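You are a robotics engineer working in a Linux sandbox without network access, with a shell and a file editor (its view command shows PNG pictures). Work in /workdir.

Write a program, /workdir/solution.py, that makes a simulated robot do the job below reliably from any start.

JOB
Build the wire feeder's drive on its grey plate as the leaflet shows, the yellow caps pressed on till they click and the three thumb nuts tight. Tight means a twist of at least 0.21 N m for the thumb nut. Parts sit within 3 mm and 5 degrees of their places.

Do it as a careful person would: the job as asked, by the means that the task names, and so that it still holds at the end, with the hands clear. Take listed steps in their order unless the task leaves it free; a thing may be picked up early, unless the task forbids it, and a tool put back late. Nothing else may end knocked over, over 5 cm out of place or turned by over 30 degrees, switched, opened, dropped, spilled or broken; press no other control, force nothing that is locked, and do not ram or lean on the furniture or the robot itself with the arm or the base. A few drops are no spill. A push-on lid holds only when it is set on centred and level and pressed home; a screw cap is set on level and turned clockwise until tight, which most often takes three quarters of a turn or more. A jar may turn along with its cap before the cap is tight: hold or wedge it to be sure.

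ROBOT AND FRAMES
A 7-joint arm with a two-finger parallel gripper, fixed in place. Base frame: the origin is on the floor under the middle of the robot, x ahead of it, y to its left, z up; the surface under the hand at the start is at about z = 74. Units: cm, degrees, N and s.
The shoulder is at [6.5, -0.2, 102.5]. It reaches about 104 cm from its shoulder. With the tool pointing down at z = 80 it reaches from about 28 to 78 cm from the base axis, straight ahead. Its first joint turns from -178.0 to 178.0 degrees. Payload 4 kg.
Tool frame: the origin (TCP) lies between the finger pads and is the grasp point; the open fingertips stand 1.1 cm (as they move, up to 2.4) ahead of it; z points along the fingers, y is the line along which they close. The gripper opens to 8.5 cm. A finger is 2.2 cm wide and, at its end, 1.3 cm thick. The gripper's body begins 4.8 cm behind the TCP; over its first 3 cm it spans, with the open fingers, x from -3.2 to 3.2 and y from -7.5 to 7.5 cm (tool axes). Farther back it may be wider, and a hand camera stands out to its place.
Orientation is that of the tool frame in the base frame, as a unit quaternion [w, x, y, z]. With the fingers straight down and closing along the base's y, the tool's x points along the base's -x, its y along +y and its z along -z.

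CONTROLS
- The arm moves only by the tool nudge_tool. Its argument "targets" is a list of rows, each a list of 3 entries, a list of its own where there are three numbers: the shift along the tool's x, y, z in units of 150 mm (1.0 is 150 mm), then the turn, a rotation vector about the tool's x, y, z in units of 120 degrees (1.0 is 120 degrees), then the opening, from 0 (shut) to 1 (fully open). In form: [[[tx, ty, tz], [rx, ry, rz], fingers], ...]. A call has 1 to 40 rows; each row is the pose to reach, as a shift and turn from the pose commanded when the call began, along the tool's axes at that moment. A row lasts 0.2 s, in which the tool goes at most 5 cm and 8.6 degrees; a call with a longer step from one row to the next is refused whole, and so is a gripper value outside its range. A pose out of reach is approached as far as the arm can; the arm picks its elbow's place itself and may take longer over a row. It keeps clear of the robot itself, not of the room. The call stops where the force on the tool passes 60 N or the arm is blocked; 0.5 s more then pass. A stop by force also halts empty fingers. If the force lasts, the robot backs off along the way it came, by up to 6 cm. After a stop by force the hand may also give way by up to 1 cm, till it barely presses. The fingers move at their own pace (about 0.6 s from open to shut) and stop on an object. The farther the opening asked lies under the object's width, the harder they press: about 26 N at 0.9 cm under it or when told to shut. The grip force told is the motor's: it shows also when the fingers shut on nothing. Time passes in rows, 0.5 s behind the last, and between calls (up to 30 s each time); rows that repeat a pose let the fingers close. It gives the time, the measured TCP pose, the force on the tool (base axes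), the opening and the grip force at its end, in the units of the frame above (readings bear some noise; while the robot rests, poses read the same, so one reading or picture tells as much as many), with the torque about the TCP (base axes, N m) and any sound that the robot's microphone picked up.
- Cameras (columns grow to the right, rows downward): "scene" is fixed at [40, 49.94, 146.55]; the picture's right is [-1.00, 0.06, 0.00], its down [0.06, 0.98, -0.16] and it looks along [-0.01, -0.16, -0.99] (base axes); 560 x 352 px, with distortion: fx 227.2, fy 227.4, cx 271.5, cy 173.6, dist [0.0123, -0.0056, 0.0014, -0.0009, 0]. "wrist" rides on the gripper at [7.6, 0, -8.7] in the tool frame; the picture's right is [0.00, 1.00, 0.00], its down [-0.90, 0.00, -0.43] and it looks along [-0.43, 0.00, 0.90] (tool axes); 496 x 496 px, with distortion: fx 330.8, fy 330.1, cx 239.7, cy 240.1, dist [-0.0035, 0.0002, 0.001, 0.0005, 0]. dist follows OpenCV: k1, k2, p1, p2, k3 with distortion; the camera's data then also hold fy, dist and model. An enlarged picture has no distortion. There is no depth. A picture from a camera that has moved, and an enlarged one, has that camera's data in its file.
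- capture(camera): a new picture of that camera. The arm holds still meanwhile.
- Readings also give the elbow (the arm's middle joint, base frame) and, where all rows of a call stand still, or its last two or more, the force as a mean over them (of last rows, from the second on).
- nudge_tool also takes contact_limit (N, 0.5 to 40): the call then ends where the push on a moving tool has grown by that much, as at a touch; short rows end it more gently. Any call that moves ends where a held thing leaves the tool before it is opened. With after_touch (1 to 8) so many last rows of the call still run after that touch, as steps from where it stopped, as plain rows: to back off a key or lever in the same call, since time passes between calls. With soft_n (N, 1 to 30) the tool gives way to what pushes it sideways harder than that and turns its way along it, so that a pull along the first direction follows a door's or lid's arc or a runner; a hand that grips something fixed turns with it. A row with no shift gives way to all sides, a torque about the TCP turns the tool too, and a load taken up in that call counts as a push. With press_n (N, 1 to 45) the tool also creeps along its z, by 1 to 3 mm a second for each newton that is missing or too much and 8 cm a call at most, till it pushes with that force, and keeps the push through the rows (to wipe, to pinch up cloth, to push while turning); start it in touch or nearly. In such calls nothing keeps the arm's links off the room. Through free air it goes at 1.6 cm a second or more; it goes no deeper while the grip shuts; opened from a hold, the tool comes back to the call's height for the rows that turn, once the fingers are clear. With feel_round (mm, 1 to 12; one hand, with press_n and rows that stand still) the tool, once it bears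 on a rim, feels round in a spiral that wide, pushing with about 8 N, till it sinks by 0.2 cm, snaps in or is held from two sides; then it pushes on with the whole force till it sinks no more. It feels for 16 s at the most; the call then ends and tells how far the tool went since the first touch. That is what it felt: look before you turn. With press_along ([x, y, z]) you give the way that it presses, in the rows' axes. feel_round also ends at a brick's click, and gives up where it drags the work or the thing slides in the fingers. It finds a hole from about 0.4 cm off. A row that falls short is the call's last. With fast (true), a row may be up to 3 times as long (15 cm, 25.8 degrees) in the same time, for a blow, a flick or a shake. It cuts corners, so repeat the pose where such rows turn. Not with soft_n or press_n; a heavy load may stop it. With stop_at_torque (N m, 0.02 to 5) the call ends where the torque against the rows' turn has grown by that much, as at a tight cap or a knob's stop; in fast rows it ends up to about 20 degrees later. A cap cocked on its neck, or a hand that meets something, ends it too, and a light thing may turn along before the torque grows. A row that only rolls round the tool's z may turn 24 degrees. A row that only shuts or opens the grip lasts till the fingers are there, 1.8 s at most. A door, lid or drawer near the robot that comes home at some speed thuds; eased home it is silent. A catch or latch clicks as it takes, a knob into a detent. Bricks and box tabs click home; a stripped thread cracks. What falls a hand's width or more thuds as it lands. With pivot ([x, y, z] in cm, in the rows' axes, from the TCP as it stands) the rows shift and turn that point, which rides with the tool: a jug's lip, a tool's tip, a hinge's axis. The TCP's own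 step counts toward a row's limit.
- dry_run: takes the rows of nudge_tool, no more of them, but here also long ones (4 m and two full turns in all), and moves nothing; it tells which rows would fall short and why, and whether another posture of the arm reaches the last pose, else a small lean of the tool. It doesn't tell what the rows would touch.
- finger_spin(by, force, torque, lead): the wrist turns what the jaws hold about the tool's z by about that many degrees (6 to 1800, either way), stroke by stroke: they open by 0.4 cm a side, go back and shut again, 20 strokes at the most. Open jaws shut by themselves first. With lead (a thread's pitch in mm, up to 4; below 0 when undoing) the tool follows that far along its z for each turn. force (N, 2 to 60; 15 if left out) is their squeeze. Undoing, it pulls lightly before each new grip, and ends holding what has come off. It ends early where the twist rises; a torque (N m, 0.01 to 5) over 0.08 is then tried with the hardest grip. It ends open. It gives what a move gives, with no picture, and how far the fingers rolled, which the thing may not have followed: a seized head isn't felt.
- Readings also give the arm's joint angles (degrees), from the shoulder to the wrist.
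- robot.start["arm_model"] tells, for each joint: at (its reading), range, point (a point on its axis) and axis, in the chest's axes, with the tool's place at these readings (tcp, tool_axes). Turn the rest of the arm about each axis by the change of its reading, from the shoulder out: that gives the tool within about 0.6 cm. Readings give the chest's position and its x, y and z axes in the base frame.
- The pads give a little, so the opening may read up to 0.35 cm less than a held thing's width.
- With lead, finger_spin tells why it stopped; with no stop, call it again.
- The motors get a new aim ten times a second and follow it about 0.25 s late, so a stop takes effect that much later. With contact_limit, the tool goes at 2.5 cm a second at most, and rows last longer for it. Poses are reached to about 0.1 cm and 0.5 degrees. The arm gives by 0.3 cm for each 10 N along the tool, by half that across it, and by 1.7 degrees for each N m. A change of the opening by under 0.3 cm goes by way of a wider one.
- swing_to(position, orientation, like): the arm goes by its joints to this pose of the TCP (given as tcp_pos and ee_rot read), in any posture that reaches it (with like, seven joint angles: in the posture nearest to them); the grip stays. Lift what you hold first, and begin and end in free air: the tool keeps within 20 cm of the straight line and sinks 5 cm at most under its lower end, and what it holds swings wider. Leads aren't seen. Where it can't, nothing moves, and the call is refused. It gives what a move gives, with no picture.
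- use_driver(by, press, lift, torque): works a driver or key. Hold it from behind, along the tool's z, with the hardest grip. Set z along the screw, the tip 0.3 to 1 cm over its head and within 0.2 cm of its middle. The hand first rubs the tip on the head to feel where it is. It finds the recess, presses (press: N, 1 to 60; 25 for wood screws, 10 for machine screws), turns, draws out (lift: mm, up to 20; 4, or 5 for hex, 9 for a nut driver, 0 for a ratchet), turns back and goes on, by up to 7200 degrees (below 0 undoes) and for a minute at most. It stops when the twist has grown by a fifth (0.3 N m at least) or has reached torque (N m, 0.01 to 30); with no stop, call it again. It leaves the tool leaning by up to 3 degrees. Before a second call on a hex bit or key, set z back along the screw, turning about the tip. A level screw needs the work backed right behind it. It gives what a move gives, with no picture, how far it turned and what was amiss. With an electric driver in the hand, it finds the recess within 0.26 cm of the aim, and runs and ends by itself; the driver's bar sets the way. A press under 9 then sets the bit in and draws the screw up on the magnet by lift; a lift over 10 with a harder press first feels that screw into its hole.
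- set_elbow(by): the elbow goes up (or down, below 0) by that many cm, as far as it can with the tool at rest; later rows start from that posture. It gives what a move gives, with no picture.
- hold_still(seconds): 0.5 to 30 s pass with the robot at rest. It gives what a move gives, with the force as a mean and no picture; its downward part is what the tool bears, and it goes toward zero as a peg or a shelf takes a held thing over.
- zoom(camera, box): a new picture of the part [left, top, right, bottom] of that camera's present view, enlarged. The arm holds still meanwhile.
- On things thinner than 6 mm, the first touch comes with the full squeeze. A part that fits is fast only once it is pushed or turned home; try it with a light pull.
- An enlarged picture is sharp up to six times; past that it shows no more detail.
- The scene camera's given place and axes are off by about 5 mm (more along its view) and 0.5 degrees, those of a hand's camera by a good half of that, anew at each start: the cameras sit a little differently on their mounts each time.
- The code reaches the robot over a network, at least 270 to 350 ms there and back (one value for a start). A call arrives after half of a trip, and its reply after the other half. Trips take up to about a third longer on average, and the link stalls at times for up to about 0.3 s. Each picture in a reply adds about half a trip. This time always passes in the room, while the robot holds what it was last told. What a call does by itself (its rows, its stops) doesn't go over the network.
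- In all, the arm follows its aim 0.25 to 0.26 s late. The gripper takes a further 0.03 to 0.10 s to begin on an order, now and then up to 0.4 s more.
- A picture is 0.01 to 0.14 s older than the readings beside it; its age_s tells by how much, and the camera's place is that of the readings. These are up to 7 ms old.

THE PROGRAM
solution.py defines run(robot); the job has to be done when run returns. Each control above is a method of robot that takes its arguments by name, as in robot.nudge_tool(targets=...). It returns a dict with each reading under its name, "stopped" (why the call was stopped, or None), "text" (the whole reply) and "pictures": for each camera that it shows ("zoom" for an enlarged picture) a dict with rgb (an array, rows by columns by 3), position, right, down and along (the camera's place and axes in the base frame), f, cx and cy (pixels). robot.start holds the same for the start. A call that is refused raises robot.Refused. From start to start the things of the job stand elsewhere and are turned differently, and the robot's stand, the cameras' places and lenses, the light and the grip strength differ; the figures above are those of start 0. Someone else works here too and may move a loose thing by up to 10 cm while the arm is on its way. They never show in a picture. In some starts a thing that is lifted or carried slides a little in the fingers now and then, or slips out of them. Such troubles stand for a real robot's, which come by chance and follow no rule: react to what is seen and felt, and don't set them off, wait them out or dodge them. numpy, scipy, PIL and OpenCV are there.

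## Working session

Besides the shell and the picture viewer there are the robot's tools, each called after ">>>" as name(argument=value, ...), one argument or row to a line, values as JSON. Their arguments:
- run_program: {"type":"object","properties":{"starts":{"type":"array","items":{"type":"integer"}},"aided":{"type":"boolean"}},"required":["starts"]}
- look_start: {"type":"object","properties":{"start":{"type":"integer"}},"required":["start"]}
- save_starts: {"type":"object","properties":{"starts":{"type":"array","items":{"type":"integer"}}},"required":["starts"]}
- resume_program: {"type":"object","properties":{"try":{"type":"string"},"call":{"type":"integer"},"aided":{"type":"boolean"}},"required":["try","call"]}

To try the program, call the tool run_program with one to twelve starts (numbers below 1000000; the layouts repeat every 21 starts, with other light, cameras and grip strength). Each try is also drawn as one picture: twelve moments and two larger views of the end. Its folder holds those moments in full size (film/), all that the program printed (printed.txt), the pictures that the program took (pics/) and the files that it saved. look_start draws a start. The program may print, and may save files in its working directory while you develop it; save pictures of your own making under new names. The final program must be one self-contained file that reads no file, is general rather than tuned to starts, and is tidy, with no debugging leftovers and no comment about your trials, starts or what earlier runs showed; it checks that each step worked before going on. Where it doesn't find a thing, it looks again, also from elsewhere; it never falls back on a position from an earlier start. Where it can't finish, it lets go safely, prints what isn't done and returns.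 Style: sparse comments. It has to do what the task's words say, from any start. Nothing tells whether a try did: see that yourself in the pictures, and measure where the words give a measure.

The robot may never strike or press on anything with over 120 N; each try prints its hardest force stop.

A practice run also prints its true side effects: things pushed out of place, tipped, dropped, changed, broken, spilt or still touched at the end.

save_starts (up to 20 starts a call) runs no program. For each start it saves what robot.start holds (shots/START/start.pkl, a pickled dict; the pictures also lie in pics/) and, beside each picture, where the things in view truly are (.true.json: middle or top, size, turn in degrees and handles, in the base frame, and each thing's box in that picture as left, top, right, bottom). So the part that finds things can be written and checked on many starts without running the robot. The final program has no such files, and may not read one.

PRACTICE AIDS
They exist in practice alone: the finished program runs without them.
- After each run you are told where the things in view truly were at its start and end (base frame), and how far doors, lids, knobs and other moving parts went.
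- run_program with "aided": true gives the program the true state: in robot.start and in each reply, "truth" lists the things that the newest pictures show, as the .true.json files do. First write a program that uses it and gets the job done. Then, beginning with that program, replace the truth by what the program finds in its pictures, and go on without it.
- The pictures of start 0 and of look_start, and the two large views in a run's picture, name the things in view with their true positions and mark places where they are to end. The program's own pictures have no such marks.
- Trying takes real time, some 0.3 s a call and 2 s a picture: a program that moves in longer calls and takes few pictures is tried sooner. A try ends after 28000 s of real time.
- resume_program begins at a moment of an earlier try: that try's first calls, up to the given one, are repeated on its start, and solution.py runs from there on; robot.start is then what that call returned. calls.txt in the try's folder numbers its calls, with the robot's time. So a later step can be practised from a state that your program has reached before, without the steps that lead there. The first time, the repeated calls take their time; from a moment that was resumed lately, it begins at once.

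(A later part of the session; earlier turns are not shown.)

>>> run_program(
  starts=[2,3,6,7,8,12,15,16],
  aided=true,
)

```text
start 2: the program ran to its end; ended at 67 s after 37 calls; force stops 0; side effects: none; picture: runs/009_start2/film.png
truly, at the start (base frame, cm): brass pinion middle [46.6, 57.0, 75.3], turned 148.0 degrees; drive gear middle [32.1, 30.8, 75.0], turned -119.0 degrees; grooved drive roll middle [23.9, 69.1, 75.0], turned -15.0 degrees; drive gear middle [35.2, 68.7, 75.0], turned -76.0 degrees; grooved drive roll middle [26.7, 52.9, 75.0], turned 14.0 degrees; inlet guide middle [15.5, 50.7, 76.0], turned 40.0 degrees; centre guide middle [8.0, 71.2, 76.0], turned 0.0 degrees; outlet guide middle [32.3, 56.8, 76.0], turned 1.0 degrees; pressure arm middle [49.0, 18.0, 76.5], turned 41.0 degrees; pressure roll middle [75.7, 20.3, 75.0], turned -62.0 degrees; tension lever middle [59.1, 26.7, 75.1], turned 60.0 degrees; pressure arm middle [59.2, 12.7, 76.5], turned -9.0 degrees; pressure roll middle [39.4, 21.6, 75.0], turned -83.0 degrees; tension lever middle [77.6, 6.2, 75.1], turned -117.0 degrees; pivot bridge middle [70.8, 35.4, 74.5], turned -81.0 degrees; retaining cap middle [70.6, 24.3, 74.8], turned 5.0 degrees
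truly, at the end (base frame, cm): brass pinion middle [46.6, 57.0, 75.3], turned 148.0 degrees; drive gear middle [32.1, 30.8, 75.0], turned -119.0 degrees; grooved drive roll middle [23.9, 69.1, 75.0], turned -15.0 degrees; drive gear middle [35.2, 68.7, 75.0], turned -76.0 degrees; grooved drive roll middle [26.7, 52.9, 75.0], turned 14.0 degrees; inlet guide middle [15.5, 50.7, 76.0], turned 40.0 degrees; centre guide middle [8.0, 71.2, 76.0], turned 0.0 degrees; outlet guide middle [32.3, 56.8, 76.0], turned 1.0 degrees; pressure arm middle [49.0, 18.0, 76.5], turned 41.0 degrees; pressure roll middle [75.7, 20.3, 75.0], turned -62.0 degrees; tension lever middle [59.1, 26.7, 75.1], turned 60.0 degrees; pressure arm middle [59.2, 12.7, 76.5], turned -9.0 degrees; pressure roll middle [39.4, 21.6, 75.0], turned -83.0 degrees; tension lever middle [77.6, 6.2, 75.1], turned -117.0 degrees; pivot bridge middle [70.8, 35.4, 74.5], turned -81.0 degrees; retaining cap middle [70.6, 24.3, 74.8], turned 5.0 degrees
[42.204 37.261 81.032] [  0.013  -0.002 -45.271] [-0.069  0.046 -0.091  0.128 -0.016  0.002] [-0.03   0.054  0.082] [ 0.131 -0.218  0.383] 0.8683720231056213 0.9703969955444336
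15

start 3: the program ran to its end; ended at 62 s after 38 calls; force stops 0; side effects: none; picture: runs/009_start3/film.png
truly, at the start (base frame, cm): brass pinion middle [45.3, 8.7, 75.3], turned -6.0 degrees; drive gear middle [33.6, 45.8, 75.0], turned -158.0 degrees; grooved drive roll middle [35.0, 27.1, 75.0], turned 135.0 degrees; drive gear middle [22.5, 34.0, 75.0], turned -142.0 degrees; grooved drive roll middle [37.0, 18.6, 75.0], turned -12.0 degrees; inlet guide middle [43.1, 42.1, 76.0], turned 34.0 degrees; centre guide middle [21.8, 49.6, 76.0], turned -158.0 degrees; outlet guide middle [38.8, 34.6, 76.0], turned -81.0 degrees; pressure arm middle [65.9, -2.9, 76.5], turned -124.0 degrees; pressure roll middle [82.2, 1.7, 75.0], turned 142.0 degrees; tension lever middle [75.4, 11.1, 75.1], turned 176.0 degrees; pressure arm middle [78.5, -7.2, 76.5], turned 109.0 degrees; pressure roll middle [51.0, -4.9, 75.0], turned -142.0 degrees; tension lever middle [61.9, 25.0, 75.1], turned 19.0 degrees; pivot bridge middle [92.7, -10.9, 74.5], turned 143.0 degrees; retaining cap middle [45.6, 1.9, 74.8], turned 130.0 degrees
truly, at the end (base frame, cm): drive gear middle [33.6, 45.8, 75.0], turned -158.0 degrees; grooved drive roll middle [35.0, 27.1, 75.0], turned 135.0 degrees; drive gear middle [22.5, 34.0, 75.0], turned -142.0 degrees; grooved drive roll middle [37.0, 18.6, 75.0], turned -12.0 degrees; inlet guide middle [43.1, 42.1, 76.0], turned 34.0 degrees; centre guide middle [21.8, 49.6, 76.0], turned -158.0 degrees; outlet guide middle [38.8, 34.6, 76.0], turned -81.0 degrees; pressure arm middle [65.9, -2.9, 76.5], turned -124.0 degrees; pressure roll middle [82.2, 1.7, 75.0], turned 142.0 degrees; tension lever middle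 [75.4, 11.1, 75.1], turned 176.0 degrees; pressure arm middle [78.5, -7.2, 76.5], turned 109.0 degrees; pressure roll middle [51.0, -4.9, 75.0], turned -142.0 degrees; tension lever middle [61.9, 25.0, 75.1], turned 19.0 degrees; pivot bridge middle [92.7, -10.9, 74.5], turned 143.0 degrees; retaining cap middle [45.6, 1.9, 74.8], turned 130.0 degrees; retaining cap middle [86.9, -18.8, 74.8], turned 6.0 degrees
[53.758 10.772 81.226] [ -0.     -0.001 -42.589] [ 0.012  0.061 -0.071  0.091  0.011  0.038] [ 0.031  0.074 -0.062] [-0.202 -0.005 -0.202] 0.1985911726951599 1.0062227249145508
16

start 6: the program ran to its end; ended at 64 s after 38 calls; force stops 0; side effects: none; picture: runs/009_start6/film.png
truly, at the start (base frame, cm): brass pinion middle [32.1, 32.4, 75.3], turned -60.0 degrees; drive gear middle [9.5, 75.5, 75.0], turned 124.0 degrees; grooved drive roll middle [47.6, 52.4, 75.0], turned 173.0 degrees; drive gear middle [15.2, 51.9, 75.0], turned -61.0 degrees; grooved drive roll middle [21.9, 70.5, 75.0], turned 103.0 degrees; inlet guide middle [33.1, 63.4, 76.0], turned -140.0 degrees; centre guide middle [21.0, 58.0, 76.0], turned 115.0 degrees; outlet guide middle [-2.2, 66.4, 76.0], turned 119.0 degrees; pressure arm middle [49.1, 26.0, 76.5], turned 88.0 degrees; pressure roll middle [83.9, 21.4, 75.0], turned -77.0 degrees; tension lever middle [62.7, 28.1, 75.1], turned 65.0 degrees; pressure arm middle [58.3, 17.8, 76.5], turned 142.0 degrees; pressure roll middle [75.2, 7.8, 75.0], turned -178.0 degrees; tension lever middle [70.1, 19.2, 75.1], turned -104.0 degrees; pivot bridge middle [67.7, 42.1, 74.5], turned -116.0 degrees; retaining cap middle [74.4, 48.0, 74.8], turned -71.0 degrees
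truly, at the end (base frame, cm): brass pinion middle [32.1, 32.4, 75.3], turned -60.0 degrees; drive gear middle [9.5, 75.5, 75.0], turned 124.0 degrees; grooved drive roll middle [47.6, 52.4, 75.0], turned 173.0 degrees; drive gear middle [15.2, 51.9, 75.0], turned -61.0 degrees; grooved drive roll middle [21.9, 70.5, 75.0], turned 103.0 degrees; inlet guide middle [33.1, 63.4, 76.0], turned -140.0 degrees; centre guide middle [21.0, 58.0, 76.0], turned 115.0 degrees; outlet guide middle [-2.2, 66.4, 76.0], turned 119.0 degrees; pressure arm middle [49.1, 26.0, 76.5], turned 88.0 degrees; pressure roll middle [83.9, 21.4, 75.0], turned -77.0 degrees; tension lever middle [62.7, 28.1, 75.1], turned 65.0 degrees; pressure arm middle [58.3, 17.8, 76.5], turned 142.0 degrees; pressure roll middle [75.2, 7.8, 75.0], turned -178.0 degrees; tension lever middle [70.1, 19.2, 75.1], turned -104.0 degrees; pivot bridge middle [67.7, 42.1, 74.5], turned -116.0 degrees; retaining cap middle [74.4, 48.0, 74.8], turned -71.0 degrees
[38.859 40.614 80.638] [  0.004   0.006 -45.012] [ 0.079  0.011 -0.085  0.046  0.007  0.064] [-0.11   0.106  0.374] [ 0.4   -0.138  0.191] 0.5848017334938049 0.8827006816864014
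16

start 7: the program crashed; ended at 41 s after 14 calls; force stops 0; side effects: none; picture: runs/009_start7/film.png
truly, at the start (base frame, cm): brass pinion middle [41.2, 52.6, 75.3], turned -155.0 degrees; drive gear middle [3.8, 80.0, 75.0], turned -5.0 degrees; grooved drive roll middle [27.7, 87.6, 75.0], turned -170.0 degrees; drive gear middle [0.6, 58.8, 75.0], turned 167.0 degrees; grooved drive roll middle [8.1, 47.9, 75.0], turned 31.0 degrees; inlet guide middle [29.8, 24.1, 76.0], turned -167.0 degrees; centre guide middle [-6.5, 71.0, 76.0], turned -81.0 degrees; outlet guide middle [15.8, 67.5, 76.0], turned -68.0 degrees; pressure arm middle [44.4, 20.7, 76.5], turned -34.0 degrees; pressure roll middle [23.5, 34.5, 75.0], turned -161.0 degrees; tension lever middle [59.3, 34.4, 75.1], turned -54.0 degrees; pressure arm middle [79.1, 14.5, 76.5], turned -17.0 degrees; pressure roll middle [56.4, 21.0, 75.0], turned -180.0 degrees; tension lever middle [60.4, 9.9, 75.1], turned -129.0 degrees; pivot bridge middle [51.6, 38.2, 74.5], turned 176.0 degrees; retaining cap middle [55.6, 42.3, 74.8], turned -175.0 degrees
truly, at the end (base frame, cm): brass pinion middle [41.2, 52.6, 75.3], turned -155.0 degrees; drive gear middle [3.8, 80.0, 75.0], turned -5.0 degrees; grooved drive roll middle [27.7, 87.6, 75.0], turned -170.0 degrees; drive gear middle [0.6, 58.8, 75.0], turned 167.0 degrees; grooved drive roll middle [8.1, 47.9, 75.0], turned 31.0 degrees; centre guide middle [-6.5, 71.0, 76.0], turned -81.0 degrees; outlet guide middle [15.8, 67.5, 76.0], turned -68.0 degrees; pressure arm middle [44.4, 20.7, 76.5], turned -34.0 degrees; tension lever middle [59.3, 34.4, 75.1], turned -54.0 degrees; pressure arm middle [79.1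, 14.5, 76.5], turned -17.0 degrees; pressure roll middle [56.4, 21.0, 75.0], turned -180.0 degrees; tension lever middle [60.4, 9.9, 75.1], turned -129.0 degrees; pivot bridge middle [51.6, 38.2, 74.5], turned 176.0 degrees; retaining cap middle [55.6, 42.3, 74.8], turned -175.0 degrees; retaining cap middle [66.6, 25.9, 74.8], turned 109.0 degrees; thumb nut middle [13.0, 61.6, 75.1], turned -113.0 degrees
[31.606 40.802 81.05 ] [  0.012  -0.007 -44.848] [-0.005 -0.096 -0.094  0.044  0.01  -0.004] [-0.229 -0.034  0.273] [ 0.107  0.073 -0.102] 0.8620295524597168 0.8670330047607422
Traceback (most recent call last):
  File "solution.py", line 578, in run
    a.swing(T, q); p = a.look(); keep('survey', p)
    ~~~~~~~^^^^^^
  File "solution.py", line 514, in swing
    reply = self.robot.swing_to(position=T[:3, 3].tolist(), orientation=[w, x, y, z], like=joints.tolist())
Refused: it found no way there; nothing moved

start 8: the program ran to its end; ended at 58 s after 38 calls; force stops 0; side effects: none; picture: runs/009_start8/film.png
truly, at the start (base frame, cm): brass pinion middle [35.1, 38.8, 75.3], turned -176.0 degrees; drive gear middle [37.1, 24.5, 75.0], turned -133.0 degrees; grooved drive roll middle [58.5, 47.8, 75.0], turned -86.0 degrees; drive gear middle [44.1, 34.1, 75.0], turned 55.0 degrees; grooved drive roll middle [39.3, 46.1, 75.0], turned -125.0 degrees; inlet guide middle [34.0, 0.4, 76.0], turned -111.0 degrees; centre guide middle [57.0, 19.2, 76.0], turned 105.0 degrees; outlet guide middle [35.3, 13.7, 76.0], turned 46.0 degrees; pressure arm middle [43.9, -22.7, 76.5], turned 139.0 degrees; pressure roll middle [54.5, -19.9, 75.0], turned -118.0 degrees; tension lever middle [64.9, 2.5, 75.1], turned -163.0 degrees; pressure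 arm middle [43.7, -35.0, 76.5], turned 167.0 degrees; pressure roll middle [69.9, -31.3, 75.0], turned -127.0 degrees; tension lever middle [67.9, -42.9, 75.1], turned -63.0 degrees; pivot bridge middle [63.3, -9.9, 74.5], turned -33.0 degrees; retaining cap middle [55.3, -13.7, 74.8], turned 97.0 degrees
truly, at the end (base frame, cm): brass pinion middle [35.1, 38.8, 75.3], turned -176.0 degrees; drive gear middle [37.1, 24.5, 75.0], turned -133.0 degrees; grooved drive roll middle [58.5, 47.8, 75.0], turned -86.0 degrees; drive gear middle [44.1, 34.1, 75.0], turned 55.0 degrees; grooved drive roll middle [39.3, 46.1, 75.0], turned -125.0 degrees; inlet guide middle [34.0, 0.4, 76.0], turned -111.0 degrees; centre guide middle [57.0, 19.2, 76.0], turned 105.0 degrees; outlet guide middle [35.3, 13.7, 76.0], turned 46.0 degrees; pressure arm middle [43.9, -22.7, 76.5], turned 139.0 degrees; pressure roll middle [54.5, -19.9, 75.0], turned -118.0 degrees; tension lever middle [64.9, 2.5, 75.1], turned -163.0 degrees; pressure arm middle [43.7, -35.0, 76.5], turned 167.0 degrees; pressure roll middle [69.9, -31.3, 75.0], turned -127.0 degrees; tension lever middle [67.9, -42.9, 75.1], turned -63.0 degrees; pivot bridge middle [63.3, -9.9, 74.5], turned -33.0 degrees; retaining cap middle [55.3, -13.7, 74.8], turned 97.0 degrees
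[46.501  1.301 81.063] [  0.005   0.006 -92.736] [ 0.019  0.065 -0.06   0.01  -0.053 -0.068] [-0.002 -0.039 -0.489] [ 0.105  0.205 -0.015] 0.4026612341403961 0.9422359466552734
16

start 12: the program ran to its end; ended at 64 s after 38 calls; force stops 0; side effects: none; picture: runs/009_start12/film.png
truly, at the start (base frame, cm): brass pinion middle [10.2, 61.8, 75.3], turned -138.0 degrees; drive gear middle [29.8, 60.3, 75.0], turned 8.0 degrees; grooved drive roll middle [21.6, 73.9, 75.0], turned 149.0 degrees; drive gear middle [42.6, 57.7, 75.0], turned 18.0 degrees; grooved drive roll middle [37.0, 69.3, 75.0], turned -84.0 degrees; inlet guide middle [32.5, 43.4, 76.0], turned -5.0 degrees; centre guide middle [54.9, 43.9, 76.0], turned -44.0 degrees; outlet guide middle [15.0, 52.9, 76.0], turned 20.0 degrees; pressure arm middle [64.4, 29.0, 76.5], turned -132.0 degrees; pressure roll middle [58.1, 47.6, 75.0], turned -76.0 degrees; tension lever middle [85.0, 27.7, 75.1], turned 19.0 degrees; pressure arm middle [67.9, 7.0, 76.5], turned 40.0 degrees; pressure roll middle [51.3, 10.4, 75.0], turned 52.0 degrees; tension lever middle [82.8, 8.7, 75.1], turned 150.0 degrees; pivot bridge middle [58.5, 19.6, 74.5], turned -54.0 degrees; retaining cap middle [68.1, 22.0, 74.8], turned 19.0 degrees
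truly, at the end (base frame, cm): brass pinion middle [10.2, 61.8, 75.3], turned -138.0 degrees; drive gear middle [29.8, 60.3, 75.0], turned 8.0 degrees; grooved drive roll middle [21.6, 73.9, 75.0], turned 149.0 degrees; drive gear middle [42.6, 57.7, 75.0], turned 18.0 degrees; grooved drive roll middle [37.0, 69.3, 75.0], turned -84.0 degrees; inlet guide middle [32.5, 43.4, 76.0], turned -5.0 degrees; centre guide middle [54.9, 43.9, 76.0], turned -44.0 degrees; outlet guide middle [15.0, 52.9, 76.0], turned 20.0 degrees; pressure arm middle [64.4, 29.0, 76.5], turned -132.0 degrees; pressure roll middle [58.1, 47.6, 75.0], turned -76.0 degrees; tension lever middle [85.0, 27.7, 75.1], turned 19.0 degrees; pressure arm middle [67.9, 7.0, 76.5], turned 40.0 degrees; pressure roll middle [51.3, 10.4, 75.0], turned 52.0 degrees; tension lever middle [82.8, 8.7, 75.1], turned 150.0 degrees; pivot bridge middle [58.5, 19.6, 74.5], turned -54.0 degrees; retaining cap middle [68.1, 22.0, 74.8], turned 19.0 degrees
[45.739 33.729 81.086] [  0.015  -0.001 -45.205] [ 0.076 -0.013 -0.076 -0.026 -0.099  0.05 ] [ 0.035 -0.109 -0.066] [ 0.167 -0.234  0.637] 0.8506684899330139 0.8809688091278076
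16

start 15: the program ran to its end; ended at 68 s after 38 calls; force stops 0; side effects: none; picture: runs/009_start15/film.png
truly, at the start (base frame, cm): brass pinion middle [55.0, 33.8, 75.3], turned 94.0 degrees; drive gear middle [68.3, 37.3, 75.0], turned 33.0 degrees; grooved drive roll middle [38.0, 29.5, 75.0], turned -105.0 degrees; drive gear middle [48.8, 54.1, 75.0], turned -160.0 degrees; grooved drive roll middle [36.9, 54.7, 75.0], turned 127.0 degrees; inlet guide middle [63.6, 10.3, 76.0], turned -160.0 degrees; centre guide middle [34.5, 18.3, 76.0], turned -79.0 degrees; outlet guide middle [67.8, 56.5, 76.0], turned -89.0 degrees; pressure arm middle [42.4, -10.9, 76.5], turned -91.0 degrees; pressure roll middle [52.9, -7.3, 75.0], turned 135.0 degrees; tension lever middle [61.9, -1.7, 75.1], turned 139.0 degrees; pressure arm middle [43.9, -26.1, 76.5], turned -142.0 degrees; pressure roll middle [59.2, -39.0, 75.0], turned 11.0 degrees; tension lever middle [73.3, -22.2, 75.1], turned 91.0 degrees; pivot bridge middle [37.2, 8.3, 74.5], turned -40.0 degrees; retaining cap middle [33.8, -14.1, 74.8], turned -25.0 degrees
truly, at the end (base frame, cm): brass pinion middle [55.0, 33.8, 75.3], turned 94.0 degrees; drive gear middle [68.3, 37.3, 75.0], turned 33.0 degrees; grooved drive roll middle [38.0, 29.5, 75.0], turned -105.0 degrees; drive gear middle [48.8, 54.1, 75.0], turned -160.0 degrees; grooved drive roll middle [36.9, 54.7, 75.0], turned 127.0 degrees; inlet guide middle [63.6, 10.3, 76.0], turned -160.0 degrees; centre guide middle [34.5, 18.3, 76.0], turned -79.0 degrees; outlet guide middle [67.8, 56.5, 76.0], turned -89.0 degrees; pressure arm middle [42.4, -10.9, 76.5], turned -91.0 degrees; pressure roll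 middle [52.9, -7.3, 75.0], turned 135.0 degrees; tension lever middle [61.9, -1.7, 75.1], turned 139.0 degrees; pressure arm middle [43.9, -26.1, 76.5], turned -142.0 degrees; pressure roll middle [59.2, -39.0, 75.0], turned 11.0 degrees; tension lever middle [73.3, -22.2, 75.1], turned 91.0 degrees; pivot bridge middle [37.2, 8.3, 74.5], turned -40.0 degrees; retaining cap middle [33.8, -14.1, 74.8], turned -25.0 degrees
[46.193 11.54  81.073] [  0.008  -0.01  -90.335] [ 0.067 -0.028 -0.067 -0.007 -0.013  0.039] [-0.244 -0.132 -0.675] [-0.106 -0.292  0.339] 0.8873826265335083 1.0483057498931885
16

start 16: the program crashed; ended at 35 s after 14 calls; force stops 0; side effects: none; picture: runs/009_start16/film.png
truly, at the start (base frame, cm): brass pinion middle [22.8, 33.0, 75.3], turned -144.0 degrees; drive gear middle [37.8, 81.9, 75.0], turned -141.0 degrees; grooved drive roll middle [4.6, 75.2, 75.0], turned -46.0 degrees; drive gear middle [10.3, 59.9, 75.0], turned -164.0 degrees; grooved drive roll middle [19.4, 64.1, 75.0], turned 166.0 degrees; inlet guide middle [30.2, 51.0, 76.0], turned -118.0 degrees; centre guide middle [-3.7, 61.4, 76.0], turned -6.0 degrees; outlet guide middle [20.6, 47.7, 76.0], turned -123.0 degrees; pressure arm middle [50.4, 22.7, 76.5], turned 122.0 degrees; pressure roll middle [63.7, 4.3, 75.0], turned 125.0 degrees; tension lever middle [80.6, 26.8, 75.1], turned 168.0 degrees; pressure arm middle [49.0, 9.2, 76.5], turned -54.0 degrees; pressure roll middle [67.7, 17.5, 75.0], turned -9.0 degrees; tension lever middle [61.8, 30.0, 75.1], turned 98.0 degrees; pivot bridge middle [55.9, 35.5, 74.5], turned -122.0 degrees; retaining cap middle [71.5, 34.2, 74.8], turned 164.0 degrees
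truly, at the end (base frame, cm): brass pinion middle [22.8, 33.0, 75.3], turned -144.0 degrees; drive gear middle [37.8, 81.9, 75.0], turned -141.0 degrees; grooved drive roll middle [4.6, 75.2, 75.0], turned -46.0 degrees; drive gear middle [10.3, 59.9, 75.0], turned -164.0 degrees; grooved drive roll middle [19.4, 64.1, 75.0], turned 166.0 degrees; inlet guide middle [30.2, 51.0, 76.0], turned -118.0 degrees; centre guide middle [-3.7, 61.4, 76.0], turned -6.0 degrees; outlet guide middle [20.6, 47.7, 76.0], turned -123.0 degrees; pressure arm middle [50.4, 22.7, 76.5], turned 122.0 degrees; pressure roll middle [63.7, 4.3, 75.0], turned 125.0 degrees; tension lever middle [80.6, 26.8, 75.1], turned 168.0 degrees; pressure arm middle [49.0, 9.2, 76.5], turned -54.0 degrees; pressure roll middle [67.7, 17.5, 75.0], turned -9.0 degrees; tension lever middle [61.8, 30.0, 75.1], turned 98.0 degrees; pivot bridge middle [55.9, 35.5, 74.5], turned -122.0 degrees; retaining cap middle [71.5, 34.2, 74.8], turned 164.0 degrees
[35.144 37.275 81.087] [  0.014  -0.009 -44.996] [-0.062  0.021 -0.039 -0.041  0.016 -0.034] [ 0.014  0.044 -0.068] [ 0.195  0.013 -0.075] 0.8482508659362793 0.8859646320343018
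Traceback (most recent call last):
  File "solution.py", line 578, in run
    a.swing(T, q); p = a.look(); keep('survey', p)
    ~~~~~~~^^^^^^
  File "solution.py", line 514, in swing
    reply = self.robot.swing_to(position=T[:3, 3].tolist(), orientation=[w, x, y, z], like=joints.tolist())
Refused: it found no way there; nothing moved
```

```bash
cd /workdir; tail -n 4 runs/0{09,1[0-9]}_*/printed.txt | cut -c1-220
```

```text
==> runs/009_start12/printed.txt <==
[45.739 33.729 81.086] [  0.015  -0.001 -45.205] [ 0.076 -0.013 -0.076 -0.026 -0.099  0.05 ] [ 0.035 -0.109 -0.066] [ 0.167 -0.234  0.637] 0.8506684899330139 0.8809688091278076
16

==> runs/009_start15/printed.txt <==
[46.193 11.54  81.073] [  0.008  -0.01  -90.335] [ 0.067 -0.028 -0.067 -0.007 -0.013  0.039] [-0.244 -0.132 -0.675] [-0.106 -0.292  0.339] 0.8873826265335083 1.0483057498931885
16

==> runs/009_start16/printed.txt <==
           ~~~~~~~~~~~~^^
Refused: it found no way there; nothing moved

==> runs/009_start2/printed.txt <==
[42.204 37.261 81.032] [  0.013  -0.002 -45.271] [-0.069  0.046 -0.091  0.128 -0.016  0.002] [-0.03   0.054  0.082] [ 0.131 -0.218  0.383] 0.8683720231056213 0.9703969955444336
15

==> runs/009_start3/printed.txt <==
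[53.758 10.772 81.226] [ -0.     -0.001 -42.589] [ 0.012  0.061 -0.071  0.091  0.011  0.038] [ 0.031  0.074 -0.062] [-0.202 -0.005 -0.202] 0.1985911726951599 1.0062227249145508
16

==> runs/009_start6/printed.txt <==
[38.859 40.614 80.638] [  0.004   0.006 -45.012] [ 0.079  0.011 -0.085  0.046  0.007  0.064] [-0.11   0.106  0.374] [ 0.4   -0.138  0.191] 0.5848017334938049 0.8827006816864014
16

==> runs/009_start7/printed.txt <==
           ~~~~~~~~~~~~^^
Refused: it found no way there; nothing moved

==> runs/009_start8/printed.txt <==
[46.501  1.301 81.063] [  0.005   0.006 -92.736] [ 0.019  0.065 -0.06   0.01  -0.053 -0.068] [-0.002 -0.039 -0.489] [ 0.105  0.205 -0.015] 0.4026612341403961 0.9422359466552734
16tail: cannot open 'runs/01[0-9]_*/printed.txt' for reading: No such file or directory
```

```bash
cd /workdir && cat build.sh && ls -la . src tmp runs
```

```text
#!/bin/sh
# usage: build.sh [extra files...] ; concatenates src modules
cd /workdir
python3 - "$@" <<'PY'
import glob,sys
parts=[open(f).read().strip('\n') for f in sorted(glob.glob('src/[a-z]_*.py'))+sys.argv[1:]]
txt='\n\n\n'.join(parts)+'\n'
open('solution.py','w').write(txt)
open('lib.py','w').write('\n\n\n'.join(parts[:len(parts)-len(sys.argv[1:])])+'\n')
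PY
.:
total 108
drwxr-xr-x  8 agent agent  4096 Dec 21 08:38 .
drwxr-xr-x 22 root  root   4096 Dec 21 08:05 ..
-rw-r--r--  1 agent agent  3309 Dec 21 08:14 base.py
-rwxr-xr-x  1 agent agent   366 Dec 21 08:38 build.sh
-rw-r--r--  1 agent agent  4055 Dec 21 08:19 dev_fit.py
-rw-r--r--  1 agent agent    13 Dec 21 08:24 dev_hand.py
-rw-r--r--  1 agent agent 24265 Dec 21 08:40 lib.py
-rw-r--r--  1 agent agent   656 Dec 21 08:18 mont.py
drwxr-xr-x  2 agent agent  4096 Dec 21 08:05 pics
drwxr-xr-x 17 agent agent  4096 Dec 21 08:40 runs
drwxr-xr-x 22 agent agent  4096 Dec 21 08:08 shots
-rw-r--r--  1 agent agent 26515 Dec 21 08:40 solution.py
drwxr-xr-x  2 agent agent  4096 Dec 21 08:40 src
drwxr-xr-x  3 agent agent  4096 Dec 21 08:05 start0
drwxr-xr-x  2 agent agent  4096 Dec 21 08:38 tmp

runs:
total 68
drwxr-xr-x 17 agent agent 4096 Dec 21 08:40 .
drwxr-xr-x  8 agent agent 4096 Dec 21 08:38 ..
drwxr-xr-x  3 agent agent 4096 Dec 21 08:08 002_start1
drwxr-xr-x  4 agent agent 4096 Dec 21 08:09 003_start2
drwxr-xr-x  4 agent agent 4096 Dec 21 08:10 004_start2
drwxr-xr-x  4 agent agent 4096 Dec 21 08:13 005_start2
drwxr-xr-x  4 agent agent 4096 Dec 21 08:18 006_start2
drwxr-xr-x  4 agent agent 4096 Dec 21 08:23 007_start2
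drwxr-xr-x  4 agent agent 4096 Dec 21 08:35 008_start2
drwxr-xr-x  4 agent agent 4096 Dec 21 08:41 009_start12
drwxr-xr-x  4 agent agent 4096 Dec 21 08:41 009_start15
drwxr-xr-x  4 agent agent 4096 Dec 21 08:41 009_start16
drwxr-xr-x  4 agent agent 4096 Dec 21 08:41 009_start2
drwxr-xr-x  4 agent agent 4096 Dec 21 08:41 009_start3
drwxr-xr-x  4 agent agent 4096 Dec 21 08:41 009_start6
drwxr-xr-x  4 agent agent 4096 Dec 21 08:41 009_start7
drwxr-xr-x  4 agent agent 4096 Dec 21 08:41 009_start8

src:
total 36
drwxr-xr-x 2 agent agent 4096 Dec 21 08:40 .
drwxr-xr-x 8 agent agent 4096 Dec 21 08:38 ..
-rw-r--r-- 1 agent agent 5829 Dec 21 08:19 a_geom.py
-rw-r--r-- 1 agent agent 3772 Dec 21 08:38 b_models.py
-rw-r--r-- 1 agent agent 7902 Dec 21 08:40 c_vision.py
-rw-r--r-- 1 agent agent 2659 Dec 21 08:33 d_kin.py
-rw-r--r-- 1 agent agent 4095 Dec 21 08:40 e_arm.py

tmp:
total 4592
drwxr-xr-x 2 agent agent    4096 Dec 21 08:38 .
drwxr-xr-x 8 agent agent    4096 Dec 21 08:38 ..
-rw-r--r-- 1 agent agent    8798 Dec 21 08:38 a.png
-rw-r--r-- 1 agent agent    2248 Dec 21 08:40 exp.py
-rw-r--r-- 1 agent agent    4577 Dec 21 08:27 fitparts.py
-rw-r--r-- 1 agent agent    1966 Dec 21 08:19 fitplate.py
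-rw-r--r-- 1 agent agent    2183 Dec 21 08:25 fitplate2.py
-rw-r--r-- 1 agent agent 2343360 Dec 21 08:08 m0.png
-rw-r--r-- 1 agent agent 2296309 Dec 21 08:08 m1.png
-rw-r--r-- 1 agent agent    1707 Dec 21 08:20 plate.pkl
-rw-r--r-- 1 agent agent    2619 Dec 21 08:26 plate2.pkl
-rw-r--r-- 1 agent agent    3362 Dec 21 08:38 plates.pkl
-rw-r--r-- 1 agent agent    1067 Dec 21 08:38 t1.py
```

```bash
cd /workdir && cat src/a_geom.py src/b_models.py
```

```text
import math
from dataclasses import dataclass, field

import cv2
import numpy as np
from scipy.spatial import ConvexHull
from scipy.spatial.transform import Rotation

X, Y, Z = np.eye(3)


# ---------------------------------------------------------------- poses (4 x 4, cm and degrees)

def pose(at=(0, 0, 0), turn=(0, 0, 0)):
    T = np.eye(4)
    T[:3, :3] = Rotation.from_rotvec(turn, degrees=True).as_matrix()
    T[:3, 3] = at
    return T


def flat(x, y, z, yaw=0.0):
    return pose((x, y, z), (0, 0, yaw))


def frame(at, axes):
    T = np.eye(4)
    T[:3, :3] = Rotation.from_matrix(axes).as_matrix()
    T[:3, 3] = at
    return T


def inv(T):
    return np.linalg.inv(T)


def apply(T, points):
    return np.asarray(points) @ T[:3, :3].T + T[:3, 3]


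def turn_of(T):
    return Rotation.from_matrix(T[:3, :3]).as_rotvec(degrees=True)


def heading(v):
    return math.degrees(math.atan2(v[1], v[0]))


def wrap(angle, period=360.0):
    return (angle + period / 2) % period - period / 2


def norm(v):
    return float(np.linalg.norm(v))


def unit(v):
    return np.asarray(v) / (np.linalg.norm(v, axis=-1, keepdims=True) + 1e-12)


def between(a, b):
    return math.degrees(math.acos(np.clip(unit(a) @ unit(b), -1, 1)))


def shifted(T, by):
    return pose(by) @ T


# ---------------------------------------------------------------- shapes

class Shape:
    """Convex solids, with sample points on their sharp edges and the cones that give round outlines."""

    def __init__(self, spacing=0.2):
        self.spacing = spacing
        self.solids, self.planes, self.cones = [], [], []
        self.points, self.tangents = np.zeros((0, 3)), np.zeros((0, 3))

    def _steps(self, length):
        n = max(1, round(length / self.spacing))
        return (np.arange(n)[:, None] + 0.5) / n

    def _add(self, points, tangents):
        self.points = np.vstack([self.points, points])
        self.tangents = np.vstack([self.tangents, np.broadcast_to(tangents, points.shape)])

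    @staticmethod
    def _spokes(axis, n):
        u = unit(np.cross(axis, X if abs(axis[0]) < 0.9 else Y))
        a = np.arange(n)[:, None] * 2 * np.pi / n
        return u * np.cos(a) + np.cross(axis, u) * np.sin(a)

    def solid(self, corners):
        self.solids.append(np.array(corners, float))
        self.planes.append(np.unique(ConvexHull(corners).equations.round(5), axis=0))
        return self

    def line(self, a, b):
        a, b = np.array(a, float), np.array(b, float)
        self._add(a + (b - a) * self._steps(norm(b - a)), unit(b - a))
        return self

    def loop(self, outline, z):
        for a, b in zip(outline, outline[1:] + outline[:1]):
            self.line((*a, z), (*b, z))
        return self

    def ring(self, centre, radius, axis=Z):
        spokes = self._spokes(axis, max(12, round(2 * np.pi * radius / self.spacing)))
        self._add(centre + radius * spokes, np.cross(axis, spokes))
        return self

    def prism(self, outline, z0, z1, edges=True):
        if edges:
            self.loop(outline, z0).loop(outline, z1)
            for p in outline:
                self.line((*p, z0), (*p, z1))
        return self.solid([(*p, z) for p in outline for z in (z0, z1)])

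    def box(self, x0, x1, y0, y1, z0, z1, edges=True):
        return self.prism(rectangle(x0, x1, y0, y1), z0, z1, edges)

    def turned(self, base, profile, rings=None, axis=Z, outline=True):
        """A convex body of revolution; profile holds (height, radius), rings which of them show as edges."""
        base, spokes = np.array(base, float), self._spokes(axis, 16)
        self.solid(np.vstack([base + h * axis + r * spokes for h, r in profile]))
        for k in range(len(profile)) if rings is None else rings:
            self.ring(base + profile[k][0] * axis, profile[k][1], axis)
        for (h0, r0), (h1, r1) in zip(profile, profile[1:]):
            if outline and h1 - h0 > 0.25:
                self.cones.append((base + h0 * axis, axis, h1 - h0, r0, r1))
        return self

    def edges(self, eye):
        """Points and tangents of the edges and outlines that can be seen from eye."""
        points, tangents = [self.points], [self.tangents]
        for base, axis, length, r0, r1 in self.cones:
            v = eye - base
            out = v - (v @ axis) * axis
            c = (r0 + (r1 - r0) / length * (v @ axis)) / (norm(out) + 1e-9)
            if abs(c) > 0.98:
                continue
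            for side in (-1, 1):
                spoke = c * unit(out) + side * math.sqrt(1 - c * c) * np.cross(axis, unit(out))
                a, b = base + r0 * spoke, base + length * axis + r1 * spoke
                points.append(a + (b - a) * self._steps(length))
                tangents.append(np.broadcast_to(unit(b - a), points[-1].shape))
        points, tangents = np.vstack(points), np.vstack(tangents)
        seen = ~self.hides(points, eye)
        return points[seen], tangents[seen]

    def hides(self, points, eye, grow=-0.015):
        hidden = np.zeros(len(points), bool)
        for planes in self.planes:
            start = points @ planes[:, :3].T + planes[:, 3] - grow
            end = planes[:, :3] @ eye + planes[:, 3] - grow
            t = start / np.where(start == end, 1e-12, start - end)
            enter = np.where(start > 0, np.where(end > 0, 2, t), 0).max(1)
            leave = np.where((start <= 0) & (end > 0), t, 1).min(1)
            hidden |= enter < leave
        return hidden

    def distance(self, points):
        """A lower bound of the distance to the shape, below zero inside it."""
        return np.min([(points @ p[:, :3].T + p[:, 3]).max(1) for p in self.planes], axis=0)

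    @property
    def corners(self):
        return np.vstack(self.solids)


def rectangle(x0, x1, y0, y1):
    return [(x0, y0), (x1, y0), (x1, y1), (x0, y1)]
# ---------------------------------------------------------------- the kit

def gear_shape(disc, disc_top, hub, top, bore):
    shape = Shape().turned((0, 0, 0), [(0, disc), (disc_top, disc)], rings=[], outline=False)
    return shape.turned((0, 0, 0), [(disc_top, hub), (top, hub)]).ring(top * Z, bore)


def roll_shape(radius):
    shape = Shape().turned((0, 0, 0), [(0, radius - 0.1), (0.1, radius), (1.9, radius), (2.0, radius - 0.1)], [1, 2, 3])
    return shape.ring(2.0 * Z, 0.61).ring(1.92 * Z, 0.53)


def guide_shape(kind):
    shape = Shape().box(-0.88, 0.88, -0.78, 0.78, 0, 3.98)
    nose = [(0.88, 0.4), (1.6, 0.4), (2.6, 0.18)]
    if kind != "outlet":
        shape.turned(3 * Z, nose, [2], X)
    if kind != "inlet":
        shape.turned(3 * Z, nose, [2], -X)
    if kind == "inlet":
        shape.turned(3 * Z, [(0.88, 0.4), (1.4, 0.4)], [], -X).turned(3 * Z, [(1.4, 0.4), (2.4, 0.9)], [1], -X)
    if kind == "outlet":
        shape.turned(3 * Z, [(1.0, 0.65), (1.6, 0.65)], [], X, outline=False)
        shape.turned(3 * Z, [(1.6, 0.4), (2.75, 0.4)], [1], X)
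    return shape


def arm_shape(side):
    shape = Shape()
    for x0, x1, top in ((-1.1, 6.5, 1.8), (6.5, 7.5, 0.65), (7.5, 8.2, 1.8)):
        shape.box(*sorted((side * x0, side * x1)), -1, 1, 0, top)
    boss = [(-1.1, -1), (-1.1, -4.75), (-0.47, -5.4), (0.47, -5.4), (1.1, -4.75), (1.1, -1)]
    shape.prism([(side * 2.2 + x, y) for x, y in boss], 0, 1.8)
    axle = (side * 2.2, -4.3, 0)
    shape.turned(axle, [(1.8, 0.8), (1.97, 0.8)]).turned(axle, [(1.97, 0.5), (4.15, 0.5)])
    shape.turned(axle, [(4.15, 0.4), (4.8, 0.4), (5.0, 0.3)], [2])
    return shape.ring(1.8 * Z, 0.55).ring(np.array([side * 4.6, 0, 1.8]), 0.47)


def lever_shape():
    shape = Shape().turned((0, 0, 0), [(0, 0.89), (2.12, 0.89)]).ring(2.12 * Z, 0.44)
    shape.turned(1.1 * Z, [(0.89, 0.35), (4.8, 0.35)], [], Y).turned(1.1 * Z, [(4.8, 0.7), (5.9, 0.7)], [0], Y)
    return shape.turned(1.1 * Z, [(5.9, 0.83), (6.2, 1.12), (8.5, 1.12), (8.8, 0.83)], [0, 3], Y)


def bridge_shape():
    shape = Shape().box(-3, 3, -1, 1, 0, 1.02)
    for x, radius in ((-1.8, 0.55), (0, 0.46), (1.8, 0.55)):
        shape.ring(np.array([x, 0, 1.02]), radius)
    return shape


def plate_shape():
    """The bare plate; its frame has the middle pocket at the origin and the labels toward -y."""
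    shape = Shape(0.3).box(-11.5, 11.5, -6.5, 10.7, -1, 0, edges=False)
    for x in (-8.3, 0, 8.3):
        shape.box(x - 1.235, x + 1.235, -1.135, 1.135, 0, 1.0).loop(rectangle(x - 0.93, x + 0.93, -0.83, 0.83), 1.0)
    pins = [(0, -3.55, 0.4, 0, 2.45), (0, 6.2, 0.4, 0, 4.23)]
    for side in (-1, 1):
        shape.loop(rectangle(side * 9 - 2.01, side * 9 + 2.01, -5.655, -4.335), 0)
        shape.turned((side * 4, -2.05, 0), [(0, 0.5), (3.95, 0.5)], [])
        pins += [(side * 4, -2.05, 0.4, 3.95, 5.32), (side * 1.8, 6.2, 0.5, 0, 2.57),
                 (side * 6.4, 6.2, 0.4, 0, 1.65), (side * 8.8, 2.8, 0.4, 0, 2.4)]
    for x, y, radius, foot, top in pins:
        shape.turned((x, y, 0), [(foot, radius), (top - 0.2, radius), (top, radius - 0.1)], [2])
    return shape


SHAPES = {
    "gear": gear_shape(2.45, 1.3, 1.2, 1.98, 0.53),
    "pinion": gear_shape(1.83, 1.25, 1.0, 2.48, 0.43),
    "inlet": guide_shape("inlet"),
    "centre": guide_shape("centre"),
    "outlet": guide_shape("outlet"),
    "drive roll": roll_shape(2.0),
    "red arm": arm_shape(-1),
    "blue arm": arm_shape(1),
    "bridge": bridge_shape(),
    "pressure roll": roll_shape(1.8),
    "cap": Shape(0.15).turned((0, 0, 0), [(0, 0.95), (1.35, 0.95), (1.62, 0.72)], [0, 1]),
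    "lever": lever_shape(),
    "nut": Shape(0.15).turned((0, 0, 0), [(0.3, 1.47), (1.95, 1.47), (2.13, 1.31)], [2]),
}
PLATE = plate_shape()
PLATE_HEIGHT = 7.0
```

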